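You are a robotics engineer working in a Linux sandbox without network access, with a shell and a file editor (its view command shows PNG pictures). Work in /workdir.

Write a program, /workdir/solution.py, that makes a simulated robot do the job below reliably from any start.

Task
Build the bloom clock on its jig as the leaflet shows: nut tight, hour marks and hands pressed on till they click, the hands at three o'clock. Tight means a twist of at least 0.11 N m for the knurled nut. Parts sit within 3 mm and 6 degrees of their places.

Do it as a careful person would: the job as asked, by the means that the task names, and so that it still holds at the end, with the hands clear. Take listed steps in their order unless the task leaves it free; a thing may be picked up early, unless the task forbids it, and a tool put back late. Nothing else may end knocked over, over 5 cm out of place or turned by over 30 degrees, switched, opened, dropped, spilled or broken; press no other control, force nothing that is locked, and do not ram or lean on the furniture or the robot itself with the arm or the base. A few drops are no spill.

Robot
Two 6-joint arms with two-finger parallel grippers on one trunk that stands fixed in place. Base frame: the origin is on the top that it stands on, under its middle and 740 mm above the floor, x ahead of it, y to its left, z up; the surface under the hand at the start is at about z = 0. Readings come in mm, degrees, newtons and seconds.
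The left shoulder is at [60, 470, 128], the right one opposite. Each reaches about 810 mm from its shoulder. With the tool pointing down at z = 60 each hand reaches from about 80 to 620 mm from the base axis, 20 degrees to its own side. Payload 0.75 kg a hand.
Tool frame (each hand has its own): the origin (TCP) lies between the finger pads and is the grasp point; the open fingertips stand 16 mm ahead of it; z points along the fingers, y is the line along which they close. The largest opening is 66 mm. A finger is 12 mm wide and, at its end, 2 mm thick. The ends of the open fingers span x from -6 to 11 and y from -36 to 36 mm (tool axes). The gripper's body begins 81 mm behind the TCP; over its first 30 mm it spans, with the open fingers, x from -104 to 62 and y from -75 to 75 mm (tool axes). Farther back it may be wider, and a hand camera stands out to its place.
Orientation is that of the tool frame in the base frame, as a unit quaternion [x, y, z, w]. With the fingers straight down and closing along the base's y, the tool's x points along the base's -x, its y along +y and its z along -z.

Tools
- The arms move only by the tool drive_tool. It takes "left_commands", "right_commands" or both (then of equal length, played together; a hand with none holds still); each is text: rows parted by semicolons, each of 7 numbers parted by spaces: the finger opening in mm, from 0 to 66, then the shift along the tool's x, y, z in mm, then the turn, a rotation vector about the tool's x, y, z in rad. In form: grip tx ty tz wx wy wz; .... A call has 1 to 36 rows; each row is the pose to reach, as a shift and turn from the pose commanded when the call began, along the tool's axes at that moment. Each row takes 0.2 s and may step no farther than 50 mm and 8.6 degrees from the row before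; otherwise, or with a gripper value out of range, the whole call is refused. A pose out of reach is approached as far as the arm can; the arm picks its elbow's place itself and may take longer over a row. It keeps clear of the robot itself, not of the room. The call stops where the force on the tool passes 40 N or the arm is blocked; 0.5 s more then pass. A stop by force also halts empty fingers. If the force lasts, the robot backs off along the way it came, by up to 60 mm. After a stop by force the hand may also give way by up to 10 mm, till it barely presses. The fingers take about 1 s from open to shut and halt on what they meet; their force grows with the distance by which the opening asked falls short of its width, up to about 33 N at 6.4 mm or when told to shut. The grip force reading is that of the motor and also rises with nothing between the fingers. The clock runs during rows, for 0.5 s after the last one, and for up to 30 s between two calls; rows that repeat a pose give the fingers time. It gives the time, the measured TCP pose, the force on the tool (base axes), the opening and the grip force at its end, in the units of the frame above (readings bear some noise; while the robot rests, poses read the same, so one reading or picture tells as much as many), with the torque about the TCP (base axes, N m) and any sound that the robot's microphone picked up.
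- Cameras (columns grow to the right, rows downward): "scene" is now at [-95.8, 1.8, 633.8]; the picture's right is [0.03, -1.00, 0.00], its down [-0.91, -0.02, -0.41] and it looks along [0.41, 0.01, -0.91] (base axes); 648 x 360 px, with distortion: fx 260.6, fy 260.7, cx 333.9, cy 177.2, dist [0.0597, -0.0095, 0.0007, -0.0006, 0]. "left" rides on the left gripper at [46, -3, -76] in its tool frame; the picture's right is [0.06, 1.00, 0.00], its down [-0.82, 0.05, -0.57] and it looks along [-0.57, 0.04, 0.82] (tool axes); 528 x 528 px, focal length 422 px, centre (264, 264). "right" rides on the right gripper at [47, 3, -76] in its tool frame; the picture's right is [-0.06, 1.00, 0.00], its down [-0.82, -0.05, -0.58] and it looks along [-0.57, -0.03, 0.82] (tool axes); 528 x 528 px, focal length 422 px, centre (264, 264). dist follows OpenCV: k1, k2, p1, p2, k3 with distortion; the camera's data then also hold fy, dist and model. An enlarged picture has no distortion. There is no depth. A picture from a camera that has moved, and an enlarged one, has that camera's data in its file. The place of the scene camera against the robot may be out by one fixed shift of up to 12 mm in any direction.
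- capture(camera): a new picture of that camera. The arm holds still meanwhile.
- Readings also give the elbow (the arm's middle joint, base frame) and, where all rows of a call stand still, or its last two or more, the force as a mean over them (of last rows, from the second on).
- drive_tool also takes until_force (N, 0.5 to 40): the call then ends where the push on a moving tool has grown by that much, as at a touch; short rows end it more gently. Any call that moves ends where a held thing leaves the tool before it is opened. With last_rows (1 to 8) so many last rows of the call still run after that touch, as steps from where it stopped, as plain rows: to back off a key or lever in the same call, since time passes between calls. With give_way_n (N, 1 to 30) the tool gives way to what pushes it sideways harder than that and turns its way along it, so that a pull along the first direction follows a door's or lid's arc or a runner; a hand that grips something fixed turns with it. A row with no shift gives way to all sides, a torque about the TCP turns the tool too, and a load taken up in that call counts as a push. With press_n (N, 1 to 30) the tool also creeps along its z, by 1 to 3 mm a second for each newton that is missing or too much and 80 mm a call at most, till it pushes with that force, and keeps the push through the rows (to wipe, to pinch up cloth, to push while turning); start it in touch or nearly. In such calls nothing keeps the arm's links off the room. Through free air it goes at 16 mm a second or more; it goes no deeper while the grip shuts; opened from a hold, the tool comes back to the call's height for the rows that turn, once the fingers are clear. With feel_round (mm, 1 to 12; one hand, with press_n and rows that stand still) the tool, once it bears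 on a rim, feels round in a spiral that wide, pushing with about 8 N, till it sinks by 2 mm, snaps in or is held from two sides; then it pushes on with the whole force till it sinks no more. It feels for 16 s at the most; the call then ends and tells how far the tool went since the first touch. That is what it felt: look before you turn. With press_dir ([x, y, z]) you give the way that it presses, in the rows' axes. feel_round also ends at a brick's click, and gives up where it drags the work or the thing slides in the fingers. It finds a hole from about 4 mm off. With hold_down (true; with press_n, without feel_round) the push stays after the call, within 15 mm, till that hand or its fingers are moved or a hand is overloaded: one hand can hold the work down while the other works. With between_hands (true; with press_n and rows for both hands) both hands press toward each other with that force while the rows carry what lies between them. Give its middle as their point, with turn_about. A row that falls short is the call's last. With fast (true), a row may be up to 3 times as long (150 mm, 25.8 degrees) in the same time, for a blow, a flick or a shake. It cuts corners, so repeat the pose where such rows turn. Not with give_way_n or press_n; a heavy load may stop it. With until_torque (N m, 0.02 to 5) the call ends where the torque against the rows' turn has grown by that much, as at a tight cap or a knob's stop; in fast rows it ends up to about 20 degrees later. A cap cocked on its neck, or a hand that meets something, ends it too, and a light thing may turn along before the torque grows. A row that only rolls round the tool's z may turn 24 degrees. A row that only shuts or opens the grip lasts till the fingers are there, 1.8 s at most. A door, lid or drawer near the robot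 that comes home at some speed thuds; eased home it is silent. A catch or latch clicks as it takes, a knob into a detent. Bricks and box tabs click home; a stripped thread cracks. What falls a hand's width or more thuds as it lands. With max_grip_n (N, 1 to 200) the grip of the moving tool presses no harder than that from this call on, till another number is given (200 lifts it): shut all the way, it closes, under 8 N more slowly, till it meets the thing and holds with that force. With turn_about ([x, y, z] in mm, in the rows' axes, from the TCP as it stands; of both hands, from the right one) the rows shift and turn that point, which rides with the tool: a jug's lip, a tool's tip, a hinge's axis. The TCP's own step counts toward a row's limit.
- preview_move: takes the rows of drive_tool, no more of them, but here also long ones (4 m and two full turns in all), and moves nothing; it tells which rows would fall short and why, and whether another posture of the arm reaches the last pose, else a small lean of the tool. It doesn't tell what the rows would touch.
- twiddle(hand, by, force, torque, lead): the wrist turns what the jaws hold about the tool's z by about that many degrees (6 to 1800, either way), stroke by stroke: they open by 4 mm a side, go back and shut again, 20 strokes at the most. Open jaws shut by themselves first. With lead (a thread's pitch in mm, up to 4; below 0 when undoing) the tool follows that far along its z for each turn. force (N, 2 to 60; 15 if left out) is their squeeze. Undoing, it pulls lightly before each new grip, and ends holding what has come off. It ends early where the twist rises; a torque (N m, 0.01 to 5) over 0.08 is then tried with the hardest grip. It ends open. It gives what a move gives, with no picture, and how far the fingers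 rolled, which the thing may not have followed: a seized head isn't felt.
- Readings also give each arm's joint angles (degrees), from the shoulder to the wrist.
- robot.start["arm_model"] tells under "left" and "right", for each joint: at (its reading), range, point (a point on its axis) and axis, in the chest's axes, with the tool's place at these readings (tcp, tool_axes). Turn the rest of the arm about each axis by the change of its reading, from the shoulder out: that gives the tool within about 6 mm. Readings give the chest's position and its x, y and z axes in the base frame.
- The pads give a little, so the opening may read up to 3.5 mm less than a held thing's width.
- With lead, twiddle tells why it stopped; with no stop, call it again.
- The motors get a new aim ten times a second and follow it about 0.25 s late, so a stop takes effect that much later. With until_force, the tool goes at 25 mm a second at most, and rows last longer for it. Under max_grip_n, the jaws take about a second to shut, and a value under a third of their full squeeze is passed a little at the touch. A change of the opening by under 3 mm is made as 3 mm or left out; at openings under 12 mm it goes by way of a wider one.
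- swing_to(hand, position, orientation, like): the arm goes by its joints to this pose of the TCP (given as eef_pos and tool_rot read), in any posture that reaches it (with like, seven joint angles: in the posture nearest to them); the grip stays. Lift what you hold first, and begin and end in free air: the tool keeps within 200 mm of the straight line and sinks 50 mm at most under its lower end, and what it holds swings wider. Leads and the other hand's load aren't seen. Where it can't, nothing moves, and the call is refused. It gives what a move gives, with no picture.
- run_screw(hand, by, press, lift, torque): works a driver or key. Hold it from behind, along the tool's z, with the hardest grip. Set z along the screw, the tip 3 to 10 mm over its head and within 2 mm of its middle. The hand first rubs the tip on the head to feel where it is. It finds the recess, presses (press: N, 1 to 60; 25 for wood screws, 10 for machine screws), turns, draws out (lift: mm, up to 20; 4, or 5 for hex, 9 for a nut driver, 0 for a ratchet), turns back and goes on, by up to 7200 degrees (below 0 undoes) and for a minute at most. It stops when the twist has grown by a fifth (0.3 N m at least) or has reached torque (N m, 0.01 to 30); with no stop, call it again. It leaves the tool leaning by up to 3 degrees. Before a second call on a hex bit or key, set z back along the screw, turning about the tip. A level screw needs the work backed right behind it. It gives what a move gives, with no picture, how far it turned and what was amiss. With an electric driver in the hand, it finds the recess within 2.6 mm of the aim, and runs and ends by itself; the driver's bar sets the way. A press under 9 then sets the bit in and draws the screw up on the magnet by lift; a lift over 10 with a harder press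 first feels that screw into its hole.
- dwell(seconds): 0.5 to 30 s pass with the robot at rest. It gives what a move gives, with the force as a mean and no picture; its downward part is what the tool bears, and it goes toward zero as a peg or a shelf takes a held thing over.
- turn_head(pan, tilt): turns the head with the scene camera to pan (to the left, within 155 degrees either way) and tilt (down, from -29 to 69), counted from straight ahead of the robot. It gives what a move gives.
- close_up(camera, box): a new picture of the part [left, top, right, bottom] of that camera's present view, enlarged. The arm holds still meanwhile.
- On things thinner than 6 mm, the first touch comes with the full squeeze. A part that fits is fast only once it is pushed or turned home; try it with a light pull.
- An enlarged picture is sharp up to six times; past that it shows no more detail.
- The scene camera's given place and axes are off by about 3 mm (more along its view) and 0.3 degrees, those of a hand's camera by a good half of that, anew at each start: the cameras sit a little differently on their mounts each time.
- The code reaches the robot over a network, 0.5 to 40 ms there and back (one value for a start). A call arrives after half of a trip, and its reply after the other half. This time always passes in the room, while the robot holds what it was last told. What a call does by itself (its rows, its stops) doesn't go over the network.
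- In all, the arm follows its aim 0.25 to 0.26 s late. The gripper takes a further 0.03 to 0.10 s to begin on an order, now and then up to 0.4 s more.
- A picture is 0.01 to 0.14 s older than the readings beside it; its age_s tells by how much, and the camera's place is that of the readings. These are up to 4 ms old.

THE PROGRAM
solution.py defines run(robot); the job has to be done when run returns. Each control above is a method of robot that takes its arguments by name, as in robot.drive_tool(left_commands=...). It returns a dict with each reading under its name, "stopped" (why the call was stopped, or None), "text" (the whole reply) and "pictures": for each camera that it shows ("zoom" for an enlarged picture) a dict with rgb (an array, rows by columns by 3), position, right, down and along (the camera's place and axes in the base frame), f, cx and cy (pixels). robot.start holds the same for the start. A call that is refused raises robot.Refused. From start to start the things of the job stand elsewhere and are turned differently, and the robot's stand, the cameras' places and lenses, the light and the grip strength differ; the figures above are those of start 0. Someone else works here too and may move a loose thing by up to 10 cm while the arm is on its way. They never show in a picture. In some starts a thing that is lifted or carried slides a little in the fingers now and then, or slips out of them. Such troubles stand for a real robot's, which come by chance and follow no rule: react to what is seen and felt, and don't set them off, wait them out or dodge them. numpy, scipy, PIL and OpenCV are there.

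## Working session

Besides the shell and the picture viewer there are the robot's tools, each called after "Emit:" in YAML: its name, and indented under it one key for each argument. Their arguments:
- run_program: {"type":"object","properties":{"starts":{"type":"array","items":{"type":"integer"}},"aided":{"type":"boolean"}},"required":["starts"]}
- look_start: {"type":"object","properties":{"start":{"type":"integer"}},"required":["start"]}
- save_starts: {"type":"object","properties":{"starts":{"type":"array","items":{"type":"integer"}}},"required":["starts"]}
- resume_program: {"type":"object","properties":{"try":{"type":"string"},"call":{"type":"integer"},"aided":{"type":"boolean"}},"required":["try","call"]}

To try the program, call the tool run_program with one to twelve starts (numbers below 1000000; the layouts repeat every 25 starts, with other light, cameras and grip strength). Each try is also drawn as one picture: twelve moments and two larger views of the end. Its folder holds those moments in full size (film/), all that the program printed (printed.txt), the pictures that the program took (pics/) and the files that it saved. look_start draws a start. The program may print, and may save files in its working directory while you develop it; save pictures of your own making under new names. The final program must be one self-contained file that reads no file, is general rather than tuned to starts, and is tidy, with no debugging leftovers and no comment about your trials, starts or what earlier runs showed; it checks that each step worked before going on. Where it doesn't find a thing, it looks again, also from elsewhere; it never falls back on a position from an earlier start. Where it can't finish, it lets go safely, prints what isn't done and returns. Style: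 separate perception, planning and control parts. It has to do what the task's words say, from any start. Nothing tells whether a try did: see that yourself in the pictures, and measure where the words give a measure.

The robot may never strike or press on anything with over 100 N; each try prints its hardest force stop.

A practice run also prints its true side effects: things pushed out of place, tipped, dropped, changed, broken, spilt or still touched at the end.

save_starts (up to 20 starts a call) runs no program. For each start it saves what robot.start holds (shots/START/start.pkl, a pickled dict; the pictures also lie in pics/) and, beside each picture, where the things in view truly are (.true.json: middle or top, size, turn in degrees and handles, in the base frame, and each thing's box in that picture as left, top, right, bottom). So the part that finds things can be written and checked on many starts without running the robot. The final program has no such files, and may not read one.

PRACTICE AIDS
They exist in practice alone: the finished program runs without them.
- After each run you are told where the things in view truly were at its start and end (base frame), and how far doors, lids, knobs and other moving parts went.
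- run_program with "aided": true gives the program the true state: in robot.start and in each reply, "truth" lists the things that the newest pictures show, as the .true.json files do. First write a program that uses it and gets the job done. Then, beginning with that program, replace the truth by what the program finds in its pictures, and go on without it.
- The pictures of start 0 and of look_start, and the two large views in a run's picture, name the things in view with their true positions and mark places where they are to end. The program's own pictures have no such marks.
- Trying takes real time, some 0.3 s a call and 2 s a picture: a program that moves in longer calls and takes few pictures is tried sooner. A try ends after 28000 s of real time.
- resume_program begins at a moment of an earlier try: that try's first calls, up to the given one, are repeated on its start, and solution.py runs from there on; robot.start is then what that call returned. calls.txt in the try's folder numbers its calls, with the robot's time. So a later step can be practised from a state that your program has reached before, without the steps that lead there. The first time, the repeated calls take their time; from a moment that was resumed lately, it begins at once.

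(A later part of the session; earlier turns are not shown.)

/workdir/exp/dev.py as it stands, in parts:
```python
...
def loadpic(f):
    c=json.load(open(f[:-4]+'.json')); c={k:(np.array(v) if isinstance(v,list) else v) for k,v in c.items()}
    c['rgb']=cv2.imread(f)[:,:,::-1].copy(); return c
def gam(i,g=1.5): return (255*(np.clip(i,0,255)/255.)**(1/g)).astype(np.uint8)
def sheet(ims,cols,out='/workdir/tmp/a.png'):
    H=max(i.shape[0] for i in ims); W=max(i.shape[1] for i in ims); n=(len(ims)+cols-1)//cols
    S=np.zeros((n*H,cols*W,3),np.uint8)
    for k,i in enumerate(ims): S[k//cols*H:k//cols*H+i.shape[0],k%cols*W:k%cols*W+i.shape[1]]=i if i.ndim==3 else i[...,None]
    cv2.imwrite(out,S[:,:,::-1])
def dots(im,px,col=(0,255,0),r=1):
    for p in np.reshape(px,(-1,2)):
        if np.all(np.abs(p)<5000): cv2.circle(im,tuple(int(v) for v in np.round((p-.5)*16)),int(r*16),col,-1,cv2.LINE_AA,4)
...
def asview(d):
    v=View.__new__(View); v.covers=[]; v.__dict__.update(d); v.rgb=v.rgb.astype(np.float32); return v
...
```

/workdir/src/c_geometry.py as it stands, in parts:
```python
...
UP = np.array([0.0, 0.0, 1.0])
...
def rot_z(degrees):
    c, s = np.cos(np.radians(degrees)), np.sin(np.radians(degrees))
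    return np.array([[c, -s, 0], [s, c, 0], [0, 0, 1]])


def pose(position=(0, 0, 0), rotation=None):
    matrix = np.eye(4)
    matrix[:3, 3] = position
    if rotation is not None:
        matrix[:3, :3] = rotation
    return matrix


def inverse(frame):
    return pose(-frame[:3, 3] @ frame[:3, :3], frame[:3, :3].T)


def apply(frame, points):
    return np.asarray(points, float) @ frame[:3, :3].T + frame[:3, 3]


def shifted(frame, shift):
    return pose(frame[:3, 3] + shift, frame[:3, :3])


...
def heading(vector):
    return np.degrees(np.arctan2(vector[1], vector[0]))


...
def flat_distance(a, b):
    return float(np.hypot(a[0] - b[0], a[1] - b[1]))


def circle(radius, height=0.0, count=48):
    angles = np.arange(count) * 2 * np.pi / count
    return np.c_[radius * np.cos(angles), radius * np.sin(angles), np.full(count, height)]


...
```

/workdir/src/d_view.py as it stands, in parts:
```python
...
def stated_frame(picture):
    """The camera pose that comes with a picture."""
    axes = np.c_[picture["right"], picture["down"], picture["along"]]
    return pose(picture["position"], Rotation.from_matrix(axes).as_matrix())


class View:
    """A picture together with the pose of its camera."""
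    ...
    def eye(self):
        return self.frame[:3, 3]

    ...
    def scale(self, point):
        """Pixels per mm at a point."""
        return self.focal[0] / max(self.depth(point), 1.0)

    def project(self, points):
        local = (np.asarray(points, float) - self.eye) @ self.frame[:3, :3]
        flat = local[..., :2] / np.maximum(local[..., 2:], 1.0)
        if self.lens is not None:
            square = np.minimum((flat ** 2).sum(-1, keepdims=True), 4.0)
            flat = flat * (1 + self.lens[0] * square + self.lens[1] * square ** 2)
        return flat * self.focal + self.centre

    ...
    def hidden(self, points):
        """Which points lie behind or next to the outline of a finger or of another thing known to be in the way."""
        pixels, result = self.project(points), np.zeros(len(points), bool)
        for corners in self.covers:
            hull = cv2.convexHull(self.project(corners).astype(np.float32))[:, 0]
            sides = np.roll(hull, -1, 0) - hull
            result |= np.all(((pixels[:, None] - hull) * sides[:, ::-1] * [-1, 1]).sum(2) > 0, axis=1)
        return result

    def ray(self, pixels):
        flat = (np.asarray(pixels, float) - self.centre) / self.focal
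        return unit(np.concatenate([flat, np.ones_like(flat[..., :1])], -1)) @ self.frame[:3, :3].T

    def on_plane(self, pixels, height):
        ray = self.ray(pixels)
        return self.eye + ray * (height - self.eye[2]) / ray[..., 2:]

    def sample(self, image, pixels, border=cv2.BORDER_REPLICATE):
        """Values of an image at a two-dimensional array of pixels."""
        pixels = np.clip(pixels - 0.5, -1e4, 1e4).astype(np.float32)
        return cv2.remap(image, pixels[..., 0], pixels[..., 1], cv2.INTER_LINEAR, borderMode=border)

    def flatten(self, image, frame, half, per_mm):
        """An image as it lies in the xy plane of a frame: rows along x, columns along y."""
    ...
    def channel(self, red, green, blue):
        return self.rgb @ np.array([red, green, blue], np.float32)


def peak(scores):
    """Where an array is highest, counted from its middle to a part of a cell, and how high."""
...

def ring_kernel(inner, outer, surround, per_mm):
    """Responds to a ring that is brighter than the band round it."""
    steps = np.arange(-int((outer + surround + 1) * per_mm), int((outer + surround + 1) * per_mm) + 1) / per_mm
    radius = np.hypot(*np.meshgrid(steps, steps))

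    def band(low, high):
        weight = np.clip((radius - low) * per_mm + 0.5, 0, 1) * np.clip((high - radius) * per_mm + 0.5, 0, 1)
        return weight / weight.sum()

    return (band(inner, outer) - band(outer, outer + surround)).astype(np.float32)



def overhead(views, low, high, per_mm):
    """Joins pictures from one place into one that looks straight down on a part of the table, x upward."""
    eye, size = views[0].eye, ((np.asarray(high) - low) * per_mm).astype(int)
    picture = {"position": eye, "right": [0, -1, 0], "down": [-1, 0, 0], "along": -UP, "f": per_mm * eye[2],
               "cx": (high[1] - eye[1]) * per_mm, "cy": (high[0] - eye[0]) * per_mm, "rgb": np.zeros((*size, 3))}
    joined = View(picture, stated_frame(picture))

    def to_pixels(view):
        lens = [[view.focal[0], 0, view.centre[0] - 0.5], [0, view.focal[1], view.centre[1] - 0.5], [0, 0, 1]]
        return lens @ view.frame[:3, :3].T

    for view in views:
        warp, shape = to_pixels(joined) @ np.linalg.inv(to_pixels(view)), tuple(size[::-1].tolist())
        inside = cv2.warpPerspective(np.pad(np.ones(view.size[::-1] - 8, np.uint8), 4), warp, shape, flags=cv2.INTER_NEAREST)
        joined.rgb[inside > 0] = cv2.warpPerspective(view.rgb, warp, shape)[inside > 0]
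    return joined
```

View /workdir/tmp/b.png

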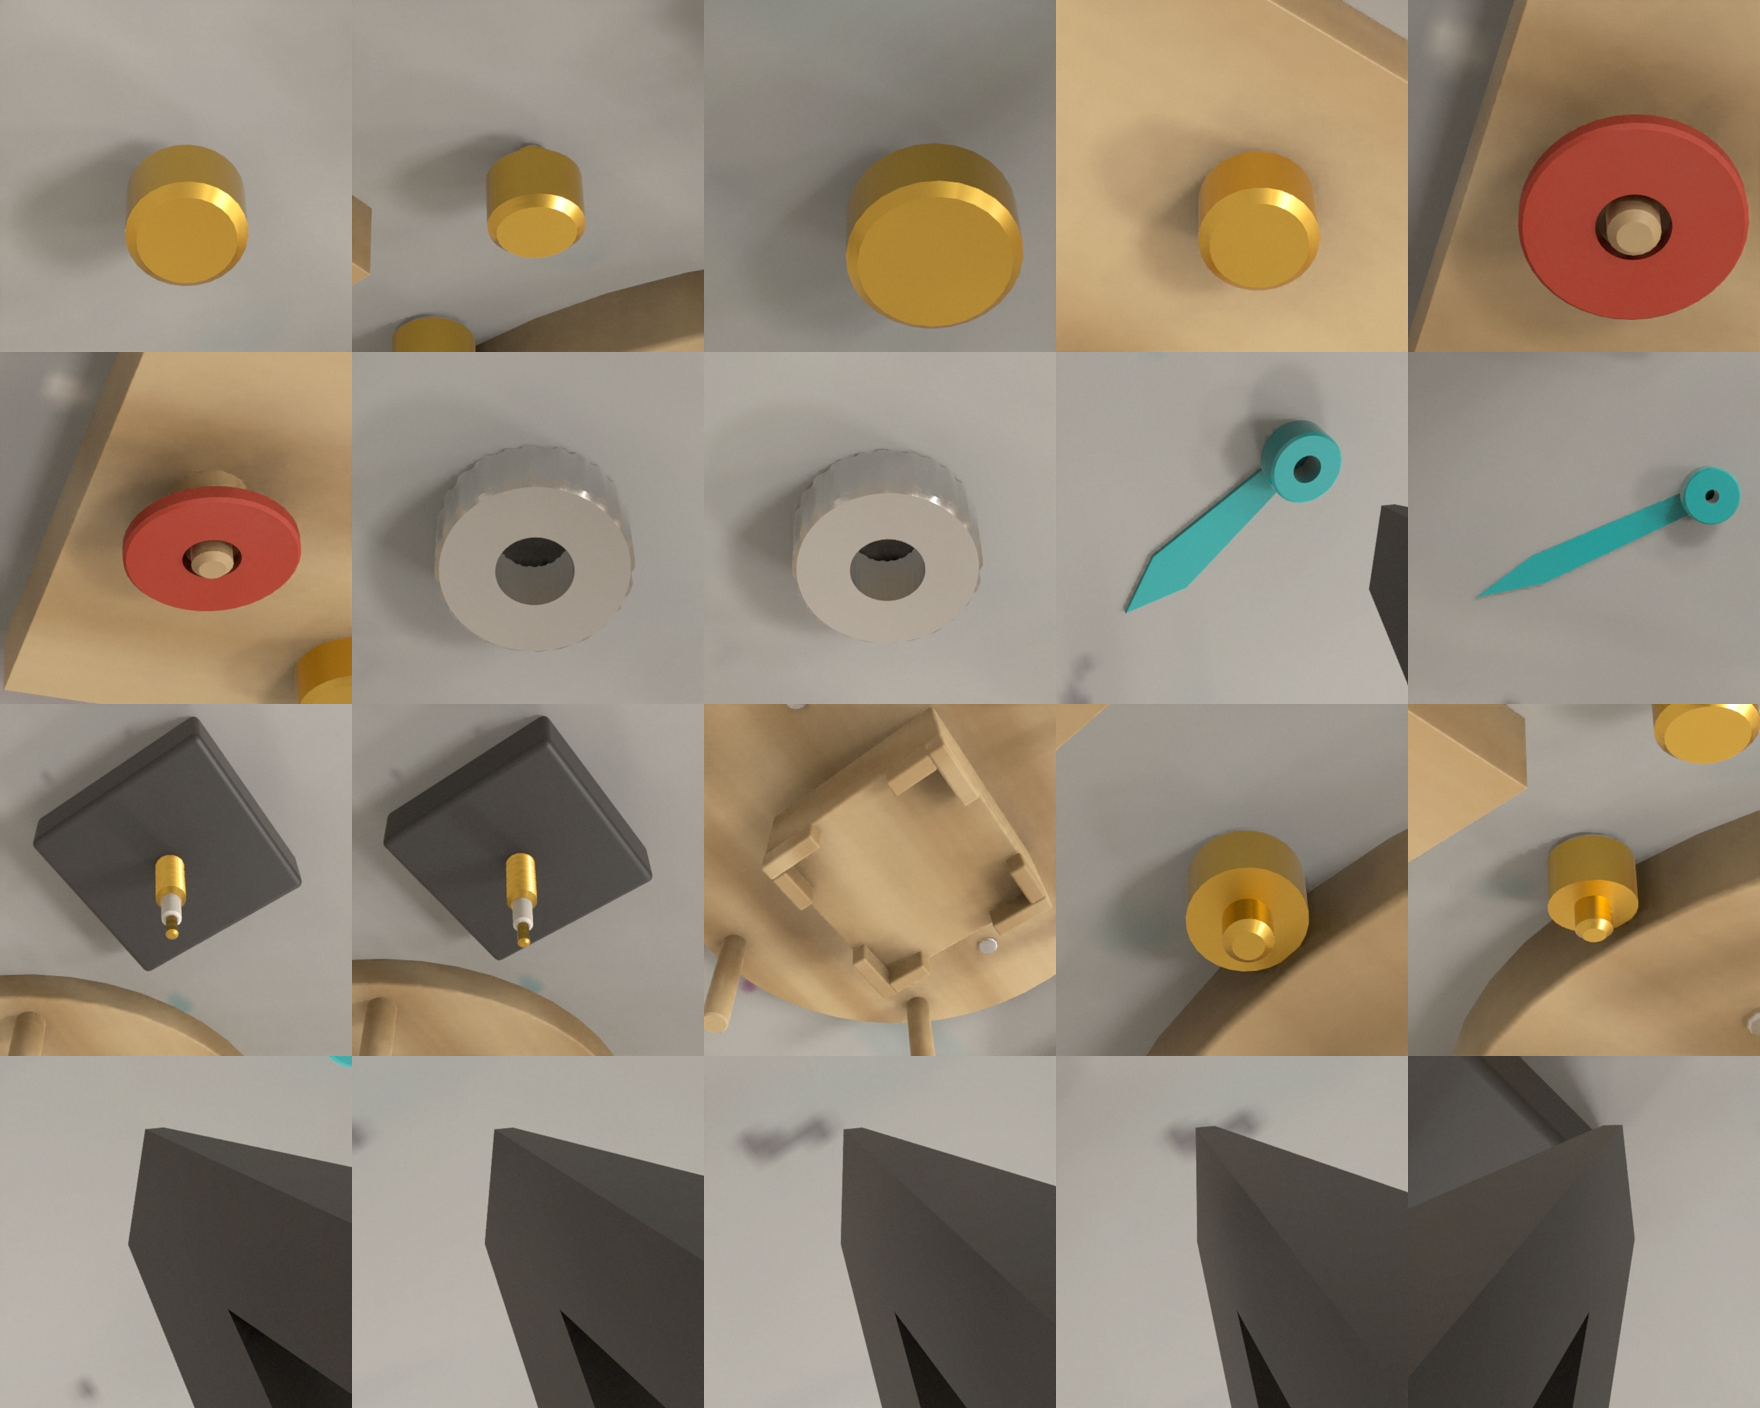

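View /workdir/start0/pics/000_right.png

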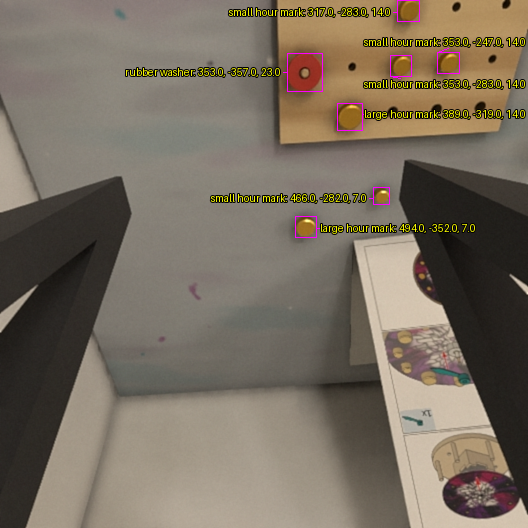

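```bash
cd /workdir; cat > tmp/t.py <<'E'
exec(open('/workdir/exp/dev.py').read())
for s in range(20):
    T={}
    for f in glob.glob(f'shots/{s}/pics/*.true.json'):
        for t in json.load(open(f))['things']: T[(t['name'],tuple(t['centre']))]=t
    T=list(T.values())
    r=lambda t:np.hypot(t['centre'][0]-60,t['centre'][1]+470)
    g=lambda n:[(*[int(x) for x in t['centre'][:2]],int(t['yaw']),int(r(t))) for t in T if n in t['name']]
    far=max([t for t in T if any(k in t['name'] for k in('mark','nut','hand'))],key=r); near=min(T,key=r)
    print(s,'mov',g('movement'),'face',g('clock face'),'far',far['name'][:6],far['centre'][:2],int(r(far)),'near',near['name'][:6],int(r(near)),'ymin',min(t['centre'][1] for t in T),'odd',[(t['name'][0],*[int(x) for x in t['centre']],t['tilt']) for t in T if t['tilt']>3])
E
python3 tmp/t.py
```

```text
0 mov [(197, -165, 7, 334)] face [(250, 177, -124, 674)] far large  [427.0, -141.0] 492 near hour h 194 ymin -357.0 odd []
1 mov [(36, -197, -160, 274)] face [(205, 142, -56, 628)] far small  [465.0, -82.0] 560 near knurle 253 ymin -357.0 odd []
2 mov [(414, 36, -70, 617)] face [(304, 209, -69, 721)] far large  [405.0, -166.0] 459 near small  152 ymin -382.0 odd [('s', 268, -261, 7, 180), ('s', 285, -294, 6, 90)]
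3 mov [(188, -145, -64, 349)] face [(311, 137, -78, 656)] far large  [484.0, -268.0] 469 near minute 177 ymin -512.0 odd []
4 mov [(434, -3, -58, 598)] face [(362, 171, -94, 708)] far large  [417.0, -175.0] 463 near small  281 ymin -377.0 odd [('s', 313, -171, 6, 90)]
5 mov [(207, -222, 57, 288)] face [(336, 132, -79, 662)] far small  [425.0, -80.0] 534 near small  194 ymin -357.0 odd [('l', 390, -183, 8, 44)]
6 mov [(183, -356, -70, 167)] face [(403, 158, -77, 715)] far large  [503.0, -145.0] 549 near clock  167 ymin -407.0 odd [('s', 335, -316, 6, 90)]
7 mov [(488, -173, -78, 520)] face [(346, 81, -92, 620)] far large  [506.0, -285.0] 482 near small  146 ymin -427.0 odd [('l', 468, -319, 8, 42)]
8 mov [(143, -185, -144, 296)] face [(267, 205, -125, 706)] far large  [377.0, -161.0] 442 near knurle 227 ymin -357.0 odd [('s', 284, -307, 6, 90)]
9 mov [(134, -60, 35, 416)] face [(315, 171, -77, 689)] far large  [515.0, -250.0] 505 near hour h 190 ymin -427.0 odd []
10 mov [(177, -248, -34, 250)] face [(298, 102, -93, 619)] far large  [514.0, -82.0] 597 near hour h 212 ymin -407.0 odd [('s', 485, -258, 7, 180)]
11 mov [(124, -144, -80, 332)] face [(347, 73, -56, 614)] far large  [484.0, -354.0] 439 near hour h 168 ymin -520.0 odd []
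12 mov [(103, -259, 46, 215)] face [(342, 206, -110, 732)] far large  [454.0, -110.0] 533 near hour h 150 ymin -366.0 odd []
13 mov [(135, -83, -109, 394)] face [(371, 110, -67, 658)] far large  [518.0, -133.0] 568 near minute 156 ymin -466.0 odd [('s', 438, -223, 6, 90)]
14 mov [(159, -157, -178, 328)] face [(314, 135, -55, 656)] far large  [524.0, -244.0] 516 near minute 193 ymin -433.0 odd []
15 mov [(170, -348, 155, 164)] face [(370, 182, -119, 721)] far large  [432.0, -138.0] 498 near clock  164 ymin -422.0 odd [('s', 285, -223, 6, 90)]
16 mov [(470, -237, -165, 471)] face [(278, 109, -62, 618)] far large  [402.0, -185.0] 445 near minute 174 ymin -395.0 odd [('l', 402, -185, 8, 45), ('s', 290, -276, 6, 90)]
17 mov [(431, 17, 81, 612)] face [(210, 151, -62, 638)] far large  [482.0, -80.0] 574 near hour h 176 ymin -416.0 odd []
18 mov [(232, -170, 135, 345)] face [(272, 141, -95, 646)] far large  [573.0, -236.0] 563 near small  242 ymin -357.0 odd []
19 mov [(148, -87, -32, 392)] face [(224, 201, -112, 690)] far small  [474.0, -84.0] 566 near small  213 ymin -416.0 odd [('s', 260, -344, 6, 90)]
```

```bash
cd /workdir; cat > tmp/t.py <<'E'
exec(open('/workdir/exp/dev.py').read())
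def mosaic(s):
    L=pickle.load(open(f'runs/015_start{s}/log.pkl','rb'))
    w=loadpic(sorted(glob.glob(f'runs/015_start{s}/pics/*_scene.png'))[-1]); w=View(w,stated_frame(w))
    vs=[View(p,stated_frame(p)) for p in L]
    for v in vs:
        g=np.stack(np.meshgrid(np.arange(4,v.size[0]-4,3.),np.arange(4,v.size[1]-4,3.)),-1)
        a=w.sample(w.rgb,w.project(v.eye+500*v.ray(g))); b=v.sample(v.rgb,g)
        gain=np.median(a/np.maximum(b,1),(0,1)); v.rgb*=gain.mean()
    return overhead(vs,[-10,-610],[680,330],1.5)
ims=[]
for s in (2,5,7,10,13,16):
    o=mosaic(s); pickle.dump(o.__dict__,open(f'tmp/mos{s}.pkl','wb'))
    ims.append(cv2.resize(gam(o.rgb,1.2),None,fx=.45,fy=.45,interpolation=cv2.INTER_AREA))
sheet(ims,3)
E
python3 tmp/t.py; cat runs/015_start2/calls.txt | head -20
```

```text
1 1.2 s turn_head
2 1.2 s capture
3 1.3 s close_up
4 1.4 s close_up
5 1.4 s close_up
6 1.4 s close_up
7 1.5 s close_up
8 1.5 s close_up
9 1.6 s close_up
10 1.6 s close_up
11 1.6 s close_up
12 1.7 s close_up
13 1.7 s close_up
14 1.8 s close_up
```

View /workdir/tmp/a.png

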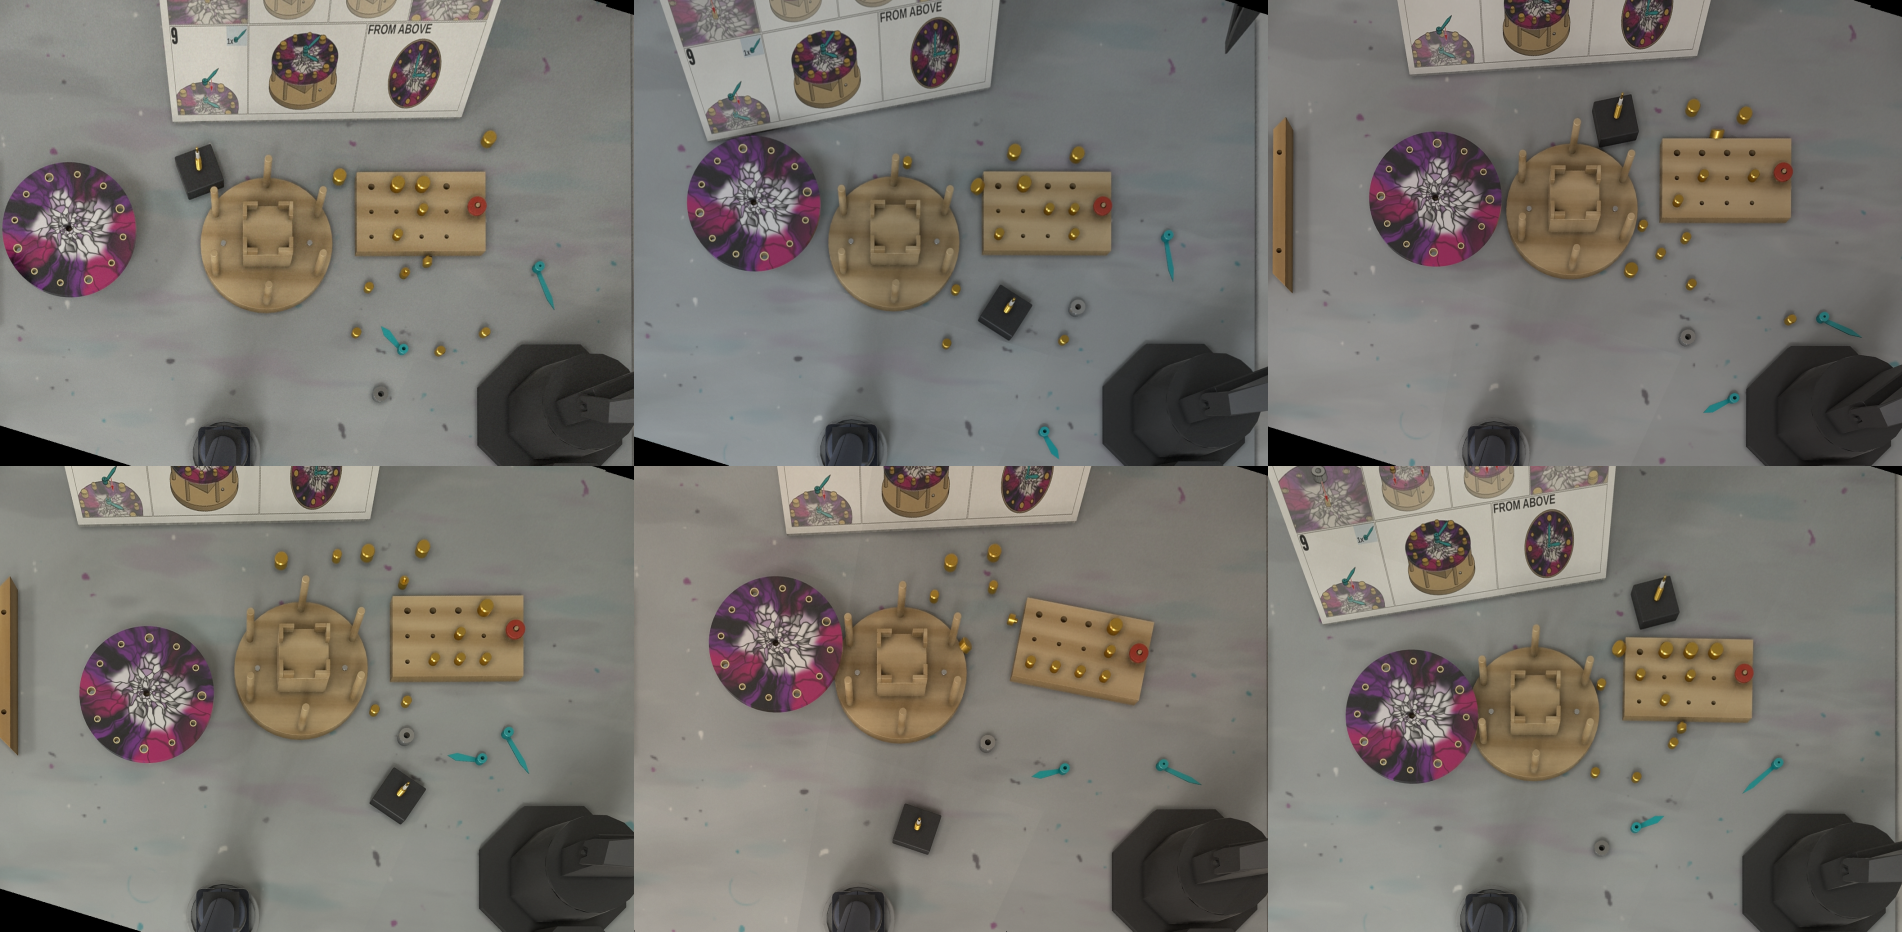

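```bash
cd /workdir; cat > src/a_head.py <<'E'
"""Builds the bloom clock on its jig.

Lengths are in mm, angles in degrees, forces in N. Poses are 4 x 4 matrices in the base frame.
The parts of this file: dimensions, geometry, perception, calibration, planning, control, the job.
"""
from collections import namedtuple
from functools import lru_cache
from itertools import product

import cv2
import numpy as np
from scipy.optimize import least_squares
from scipy.spatial.transform import Rotation

E
cat > src/b_dims.py <<'E'
# ======================================================================================
# Dimensions of the robot and of the kit
# ======================================================================================

SHOULDER = {"left": np.array([60.0, 470.0, 128.0]), "right": np.array([60.0, -470.0, 128.0])}
JOINT_SENSE = {"left": np.array([-1, 1, 1, -1, 1, -1]), "right": np.ones(6)}
UPPER_ARM = np.array([59.55, 0.0, 300.0])
FOREARM = 300.0
WRIST_TO_TCP = 200.0
JOINT_LOW = np.array([-175, -104, 2, -175, -105, -175])
JOINT_HIGH = np.array([175, 70, 178, 175, 126, 175])
WIDE_OPEN = 66.0
CAMERA_PLACE = {"left": np.array([46.44, -2.77, -76.1]), "right": np.array([46.44, 2.77, -76.1])}
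FINGERTIP_Z = 16.0
# Sections of a finger: height over its end, least and most x, inner and outer y beyond half the opening.
FINGER = np.array([[0, -1.6, 8.5, -0.2, 1.2], [70, -28, 27, 7, 30], [92, -20, 20, 7, 30]])
# The rest of a hand as boxes in its tool frame: rail, camera, bracket, wrist.
HAND_BOXES = [((-42, -78, -105), (30, 78, -74)), ((20, -14, -102), (62, 14, -74)),
              ((-106, -31, -148), (-30, 31, -92)), ((-45, -33, -235), (35, 33, -100))]
LINK_RADIUS = 40.0

# The part of the table on which the kit may lie.
BENCH_LOW, BENCH_HIGH = np.array([-10.0, -610.0]), np.array([680.0, 330.0])
LEAFLET_HALF_WIDTH, LEAFLET_HEIGHT, LEAFLET_LEAN = 215.0, 270.0, 33.0
BOARD_HALF, BOARD_TOP = (57.0, 92.5), 12.0
BOARD_POST = np.array([0.0, -76.0, 0.0])

# The jig's frame lies on the table under its middle, with x toward twelve o'clock.
JIG_RADIUS, JIG_TOP = 97.0, 12.0
JIG_SCREWS = np.array([[0, 62.4, 13.0], [0, -62.4, 13.0]])
POST_CIRCLE, POST_RADIUS, POST_TOP = 84.0, 5.0, 58.5
NEST_OUTER, NEST_INNER, NEST_FLOOR, NEST_TOP = 34.0, 28.8, 41.0, 48.5

FACE_RADIUS = 90.0
FACE_THICKNESS = 6.0
FACE_REST_TOP = 45.0
# The face's frame lies in its painted side, with x toward twelve o'clock.
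HOUR_HOLES = np.array([[74 * np.cos(hour * np.pi / 6), -74 * np.sin(hour * np.pi / 6), 0] for hour in range(12)])
RING_RADII = {"large mark": (4.4, 6.0), "small mark": (2.9, 4.5)}
HOUR_SIZE = ["small mark" if hour % 3 else "large mark" for hour in range(12)]

# How pink the painting is near the rim, every half hour from twelve on, as on the leaflet.
PINKNESS = np.array([0, 0, 1, 1, 1, 1, 1, 8, 3, 3, 7, 9, 7, 0, 1, 0, 2, 4, 6, 3, 0, 1, 0, 0])

# A part's frame lies in the middle of its foot, with z up its axis; a clock hand points along x.
Part = namedtuple("Part", "kind frame")
# The round pieces of each part, as (radius, height) of their edges from the foot up.
PIECES = {
    "small mark": [[(1.7, 0), (2.7, 1), (2.7, 5)], [(6.5, 5), (6.5, 12.8), (5.3, 14)]],
    "large mark": [[(3.2, 0), (4.2, 1), (4.2, 5)], [(9.5, 5), (9.5, 12.8), (8.3, 14)]],
    "washer": [[(13, 0), (13, 3)]],
    "nut": [[(11, 0), (11, 9)]],
    "hour hand": [[(7, 0), (7, 7.7), (6.7, 8)]],
    "minute hand": [[(7, 0), (7, 7.7), (6.7, 8)]],
    "movement": [[(4, 16), (4, 32.7), (3, 34.7)], [(2.5, 34.7), (2.5, 42.6), (1.9, 43.3)], [(1.5, 43.3), (1.5, 49.3), (0.9, 50)]],
}
BORE = {"washer": 4.45, "nut": 4.4, "hour hand": 2.75, "minute hand": 1.7}
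BLADE_LENGTH = {"hour hand": 47.0, "minute hand": 66.0}
CASE_HALF, CASE_TOP = 28.0, 16.0
MARK_PIN = 5.0
WASHER_REST = 21.0


E
python3 - <<'E'
import re
p='/workdir/src/d_view.py'; s=open(p).read()
s=s.replace('''def ring_kernel(''','''def brightness(view):
    return view.channel(0.33, 0.34, 0.33)


def goldness(view):
    return view.channel(0, 1, -1.55)


def redness(view):
    return view.channel(1, -1.6, 0)


def tealness(view):
    return view.channel(-1.3, 0.7, 0.3)


def yellow_share(view):
    """Near 0 on the table, about 0.5 on wood and over 0.7 on gold."""
    return 1 - (view.rgb[..., 2] + 2) / (view.rgb[..., 0] + 2)


def table_colour(rgb):
    """The colour of what is grey in a picture that is mostly table."""
    pixels = np.asarray(rgb, np.float32)[::4, ::4].reshape(-1, 3)
    pixels = pixels[pixels.min(1) > 0.7 * np.median(pixels) + 5]
    return np.median(pixels[pixels.min(1) > 0.72 * pixels.max(1)], 0)


def ring_kernel(''')
s=s.replace("astype(np.float32)\n\n\n\ndef overhead","astype(np.float32)\n\n\ndef overhead")
s=s.replace('''def overhead(views''','''def box_kernel(half, surround, turn, per_mm, front_only=False):
    """Responds to a turned rectangle that is brighter than the band round it, or than that before and beside it."""
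    reach = int((np.hypot(*half) + 1.5 * surround) * per_mm)
    x, y = np.meshgrid(*[np.arange(-reach, reach + 1) / per_mm] * 2, indexing="ij")
    along, across, _ = np.moveaxis(np.stack([x, y, 0 * x], -1) @ rot_z(turn), -1, 0)
    outside = np.maximum(np.abs(along) - half[0], np.abs(across) - half[1])
    inner, outer = (np.clip((edge - outside) * per_mm + 0.5, 0, 1) for edge in (0, surround))
    band = (outer - inner) * ((along < half[0]) | (not front_only))
    return (inner / inner.sum() - band / band.sum()).astype(np.float32)


def overhead(views''')
open(p,'w').write(s)
E
cat > src/f_survey.py <<'E'


# ======================================================================================
# Perception: finding things on the table, roughly, in an overhead picture
# ======================================================================================

def best_match(view, image, height, kernels, per_mm):
    """The level frame at which one of these kernels, listed by their turn, fits an image best, and how well."""
    middle = np.r_[(BENCH_LOW + BENCH_HIGH) / 2, height]
    flat = view.flatten(image, pose(middle), (BENCH_HIGH - BENCH_LOW).max() / 2, per_mm)
    matches = {turn: peak(cv2.filter2D(flat, -1, kernel, borderType=cv2.BORDER_CONSTANT)) for turn, kernel in kernels.items()}
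    turn = max(matches, key=lambda turn: matches[turn][1])
    return pose([*middle[:2] + matches[turn][0] / per_mm, 0], rot_z(turn)), matches[turn][1]


def wood_mask(view):
    red, green, _ = np.moveaxis(view.rgb, -1, 0)
    return ((yellow_share(view) > 0.25) & (green > 0.6 * red)).astype(np.float32)


def find_leaflet(view):
    """The frame in the middle of the leaflet's foot, with x pointing behind it, by its white margin."""
    paper = np.clip(view.rgb.min(2), 70, 135)
    kernels = {turn: box_kernel((5, LEAFLET_HALF_WIDTH), 12, turn, 0.4, front_only=True) for turn in range(-24, 25)}
    frame, score = best_match(view, paper, 0, kernels, 0.4)
    return frame @ pose([-12, 0, 0]) if score > 12 else None


def find_jig(view):
    """The jig's frame, by its round base and its two screws."""
    wood = wood_mask(view)
    frame, score = best_match(view, wood, JIG_TOP, {0: ring_kernel(0, JIG_RADIUS, 12, 0.5)}, 0.5)
    screws = []
    for screw in apply(frame, JIG_SCREWS):
        place, strength = peak(cv2.filter2D(1 - view.flatten(wood, pose(screw), 28, 2), -1, ring_kernel(0, 4, 4, 2))[16:-16, 16:-16])
        screws.append(screw[:2] + place / 2)
        score = min(score, strength)
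    return pose([*np.mean(screws, 0), 0], rot_z(heading(screws[0] - screws[1]) - 90)) if score > 0.4 else None


def find_board(view, jig):
    """The frame of the board on which some of the parts are laid out."""
    wood = np.maximum(wood_mask(view), redness(view) > 20)
    cv2.fillConvexPoly(wood, view.project(apply(jig, circle(JIG_RADIUS + 3, JIG_TOP))).astype(np.int32), 0)
    kernels = {turn: box_kernel(BOARD_HALF, 10, turn, 0.4) for turn in range(-40, 41, 2)}
    frame, score = best_match(view, wood, BOARD_TOP, kernels, 0.4)
    return frame if score > 0.6 else None


def on_board(board, point, inset=0.0):
    return board is not None and np.all(np.abs(apply(inverse(board), point)[:2]) < np.array(BOARD_HALF) - inset)


def patches(view, mask, least, most):
    """The pixels of each patch in a mask whose area on the table lies between these, in square mm."""
    count, labels, stats, _ = cv2.connectedComponentsWithStats(mask.astype(np.uint8))
    for label in range(1, count):
        left, top, width, height, size = stats[label]
        if least < size / view.scale(view.on_plane([left, top], 0)) ** 2 < most:
            yield np.argwhere(labels[top:top + height, left:left + width] == label)[:, ::-1] + [left + 0.5, top + 0.5]


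def gold_mask(view):
    red, green, _ = np.moveaxis(view.rgb, -1, 0)
    return (yellow_share(view) > 0.64) & (green > 0.5 * red)


def find_movement(view):
    """The dark square case with gold on it."""
    dark = ((brightness(view) < 62) & (view.rgb.min(2) > 0.65 * view.rgb.max(2)) & (view.rgb.max(2) > 0)).astype(np.float32)
    kernels = {turn: box_kernel((CASE_HALF, CASE_HALF), 12, turn, 0.5) for turn in range(-45, 45, 5)}
    frame, score = best_match(view, dark, CASE_TOP / 2, kernels, 0.5)
    bush = view.flatten(gold_mask(view).astype(np.float32), shifted(frame, 24 * UP), 14, 1.0)
    return [Part("movement", frame)] if score > 0.5 and bush.sum() > 15 else []


def find_marks(view, board):
    """Gold patches, told apart by their size and taken to stand upright."""
    round_brush = cv2.getStructuringElement(cv2.MORPH_ELLIPSE, (7, 7))
    mask = cv2.morphologyEx(gold_mask(view).astype(np.uint8), cv2.MORPH_CLOSE, np.ones((3, 3)))
    marks = []
    for pixels in patches(view, cv2.morphologyEx(mask, cv2.MORPH_OPEN, round_brush), 85, 650):
        foot = BOARD_TOP - MARK_PIN
        if not on_board(board, view.on_plane(pixels.mean(0), foot + 9), 8):
            foot = 0.0
        middle = view.on_plane(pixels.mean(0), foot + 9)
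        slant = flat_distance(middle, view.eye) / view.eye[2]
        large = len(pixels) / view.scale(middle) ** 2 > 195 + 130 * slant
        marks.append(Part("large mark" if large else "small mark", pose(middle - 9 * UP)))
    return marks


def find_washer(view, board):
    washers = []
    for pixels in patches(view, (redness(view) > 20) & (yellow_share(view) > 0.62), 300, 750):
        foot = WASHER_REST if on_board(board, view.on_plane(pixels.mean(0), WASHER_REST)) else 0.0
        washers.append(Part("washer", pose(view.on_plane(pixels.mean(0), foot + 1.5) - 1.5 * UP)))
    return washers


def find_hands(view):
    """Teal patches: the hub is where one is thickest, the tip lies farthest from it."""
    mask, hands = (tealness(view) > 22) & (view.rgb[..., 0] < 0.5 * view.rgb[..., 1]), []
    thickness = cv2.distanceTransform(cv2.morphologyEx(mask.astype(np.uint8), cv2.MORPH_CLOSE, np.ones((11, 11))), cv2.DIST_L2, 5)
    for pixels in patches(view, mask, 250, 900):
        depth = thickness[pixels[:, 1].astype(int), pixels[:, 0].astype(int)]
        hub = view.on_plane(pixels[depth > 0.6 * depth.max()].mean(0), 4)
        reaches = view.on_plane(pixels, 1) - hub
        tip = reaches[np.argmax(np.linalg.norm(reaches, axis=1))]
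        kind = min(BLADE_LENGTH, key=lambda kind: abs(BLADE_LENGTH[kind] - 2 - np.linalg.norm(tip)))
        hands.append(Part(kind, pose(hub - 4 * UP, rot_z(heading(tip)))))
    return hands


def find_nut(view):
    """Dark bores with an even grey ring round them, the clearest first."""
    per_mm, light = view.scale(np.zeros(3)), brightness(view)
    grey = (view.rgb.min(2) > 0.75 * view.rgb.max(2)) & (light > 65)
    ring = np.maximum(ring_kernel(5.5, 9.5, 1, per_mm), 0)
    bore = np.maximum(ring_kernel(0, 3.4, 1, per_mm), 0)
    shade = cv2.filter2D(light, -1, bore) / (cv2.filter2D(light, -1, ring) + 1)
    likely = (shade < 0.5) & (cv2.filter2D(grey.astype(np.float32), -1, ring) > 0.9)
    spots = sorted(patches(view, likely, 0, 60), key=lambda pixels: shade[pixels[:, 1].astype(int), pixels[:, 0].astype(int)].min())
    return [Part("nut", pose(view.on_plane(pixels.mean(0), 9) - 9 * UP)) for pixels in spots]


def find_parts(view, board):
    """All that looks like a loose part."""
    movement = find_movement(view)
    others = find_marks(view, board) + find_washer(view, board) + find_hands(view) + find_nut(view)
    return movement + [part for part in others
                       if not any(flat_distance(part.frame[:3, 3], case.frame[:3, 3]) < 1.3 * CASE_HALF for case in movement)]
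E
cat > tmp/t.py <<'E'
exec(open('/workdir/exp/dev.py').read())
ims=[]
for s in (2,5,7,10,13,16):
    o=asview(pickle.load(open(f'tmp/mos{s}.pkl','rb'))); o.rgb*=100/table_colour(o.rgb)
    t=time.time(); lf=find_leaflet(o); t1=time.time(); jig=find_jig(o); bd=find_board(o,jig); t2=time.time(); P=find_parts(o,bd); t3=time.time()
    f=lambda F:(F[:2,3].round().tolist(),round(heading(F[:3,0]),1)) if F is not None else None
    print(s,f(lf),f(jig),f(bd),round(t1-t,1),round(t2-t1,1),round(t3-t2,1),{k:sum(p.kind==k for p in P) for k in PIECES},[apply(inverse(bd),p.frame[:3,3]) for p in P if p.kind=='washer'])
    im=gam(o.rgb*1.3,1.2).copy()
    if lf is not None: dots(im,o.project(apply(lf,[[0,y,0] for y in np.linspace(-215,215,30)])),r=3)
    dots(im,o.project(apply(jig,circle(97,12))),r=3); dots(im,o.project(apply(bd,[[a*57,b*92.5,12] for a in(-1,1) for b in(-1,1)])),r=4)
    for p in P:
        px=o.project(apply(p.frame,[0,0,9])); cv2.putText(im,p.kind[:2],tuple(int(v) for v in px+[12,0]),0,1,(255,255,0),2); dots(im,px,(0,0,255),3)
    ims.append(cv2.resize(im,None,fx=.45,fy=.45,interpolation=cv2.INTER_AREA))
sheet(ims,3)
E
python3 tmp/t.py
```

```text
2 ([-17.0, -60.0], np.float64(0.0)) ([312.0, -64.0], np.float64(0.2)) ([356.0, -288.0], np.float64(0.0)) 0.3 0.2 0.6 {'small mark': 8, 'large mark': 4, 'washer': 1, 'nut': 1, 'hour hand': 1, 'minute hand': 1, 'movement': 1} [array([  2.04, -76.51,  21.  ])]
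5 ([-17.0, -8.0], np.float64(0.0)) ([314.0, -55.0], np.float64(-0.1)) ([356.0, -277.0], np.float64(-2.0)) 0.4 0.2 0.6 {'small mark': 9, 'large mark': 3, 'washer': 1, 'nut': 1, 'hour hand': 1, 'minute hand': 1, 'movement': 1} [array([  5.41, -74.96,  21.  ])]Traceback (most recent call last):
  File "/workdir/tmp/t.py", line 7, in <module>
    print(s,f(lf),f(jig),f(bd),round(t1-t,1),round(t2-t1,1),round(t3-t2,1),{k:sum(p.kind==k for p in P) for k in PIECES},[apply(inverse(bd),p.frame[:3,3]) for p in P if p.kind=='washer'])
                                                                                                                                ~~~~~~~^^^^
  File "/workdir/src/c_geometry.py", line 38, in inverse
    return pose(-frame[:3, 3] @ frame[:3, :3], frame[:3, :3].T)
                 ~~~~~^^^^^^^
TypeError: 'NoneType' object is not subscriptable
```

View /workdir/tmp/a.png

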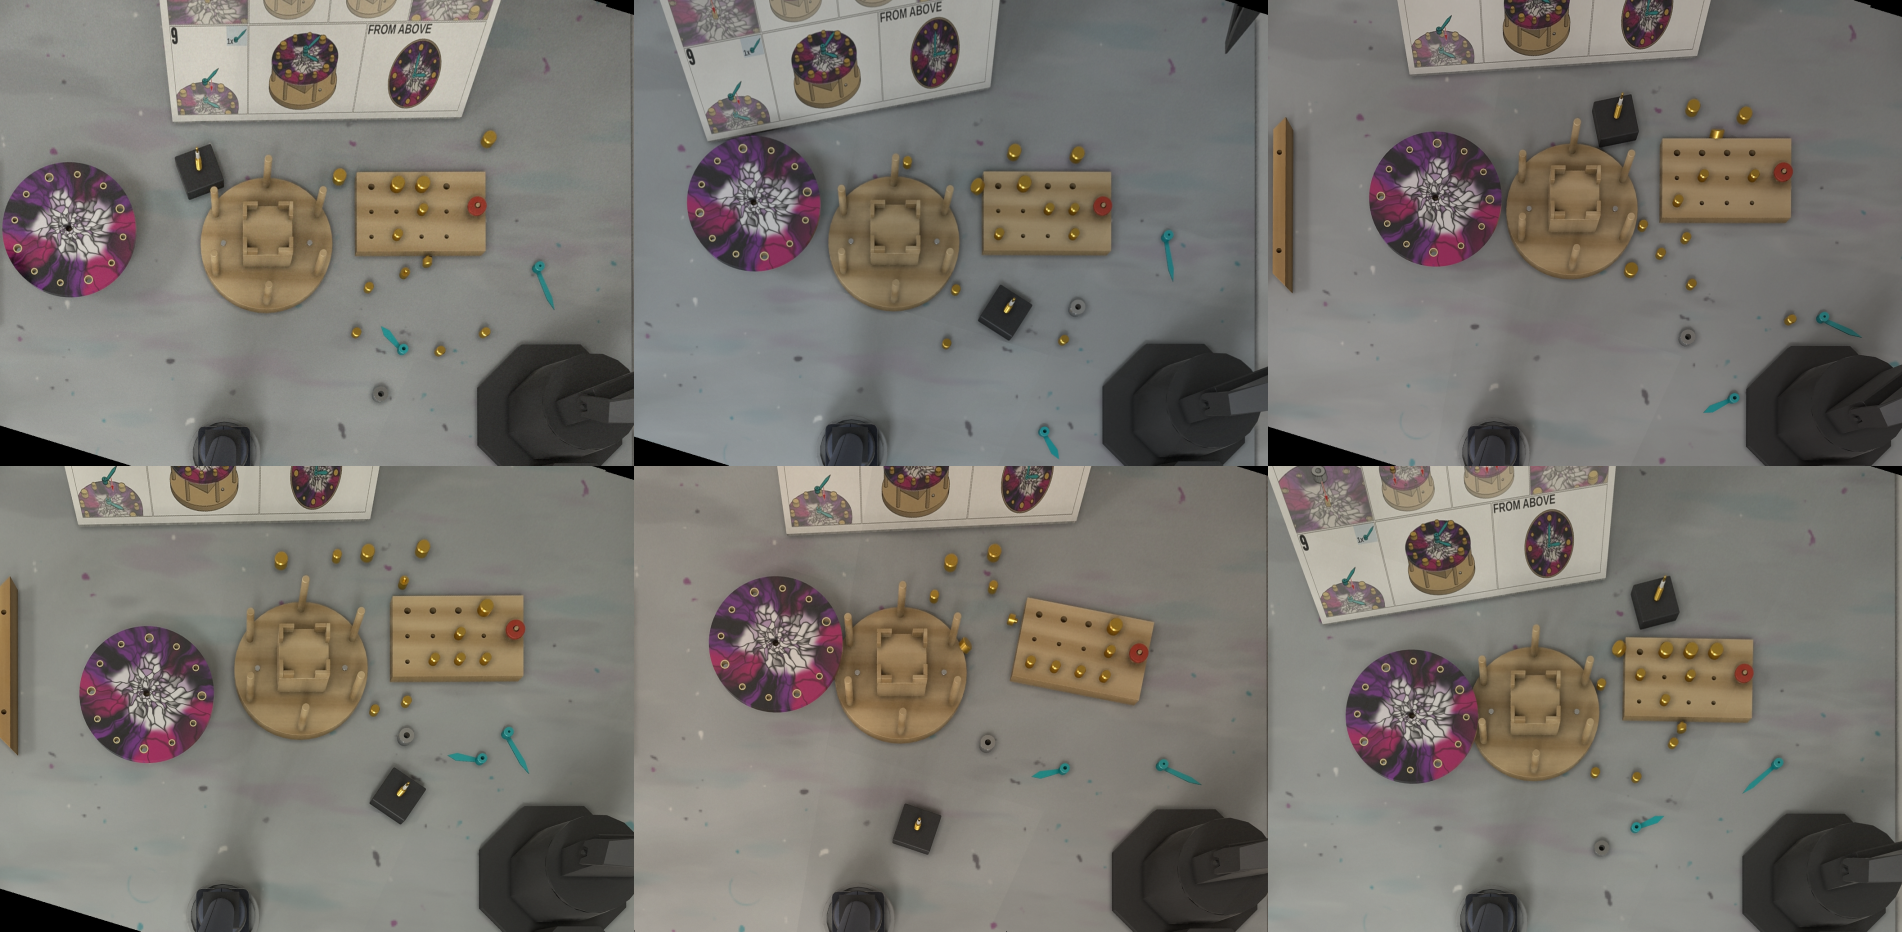

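```bash
cd /workdir; cat > tmp/t.py <<'E'
exec(open('/workdir/exp/dev.py').read())
ims=[]
for s in (2,5,7,10,13,16):
    o=asview(pickle.load(open(f'tmp/mos{s}.pkl','rb'))); print(table_colour(o.rgb)); o.rgb*=100/table_colour(o.rgb)
    y=yellow_share(o)[250:900,380:1250]
    print(s,np.histogram(y,np.arange(.1,.92,.04))[0])
    ims.append(cv2.resize(np.dstack([255*wood_mask(o),255*gold_mask(o),np.clip((o.rgb.min(2)-70)*3,0,255)]).astype(np.uint8),None,fx=.45,fy=.45,interpolation=cv2.INTER_AREA))
sheet(ims,3)
E
python3 tmp/t.py
```

```text
[120.81 121.09 116.78]
2 [ 2915  1131   992   909  1272  1619  7947 57425 37909 13916  1568   677   584   638   855  1785  3062   734   360   360]
[101.27 105.04 106.24]
5 [ 1261   908   861  1429  1653  1668  5864 58105 37496 15988  1646   568   582   615   729  1191  3549   897   386   450]
[103.53 102.18  99.94]
7 [ 3976  3090  2218  2472  2843  2091  4471 57184 42265 20038  2709   712   526   540   721  1023  2596  1297   279   296]
[116.31 116.96 109.67]
10 [ 3293  2765  2131  2433  2533  2069  4730 59896 40436 18370  1921   547   435   421   544   923  2434   475   273   463]
[118.48 113.37 105.68]
13 [ 4947  2094  1713  2283  2526  2013  5105 57026 40467 19066  2387   710   498   510   686  1000  2562   693   364   524]
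[114.48 114.43 108.6 ]
16 [ 2683  1563  1506  2188  2353  2157  7396 60006 38506 13571  1386   591   523   649   843  1366  3602   530   369   610]
```

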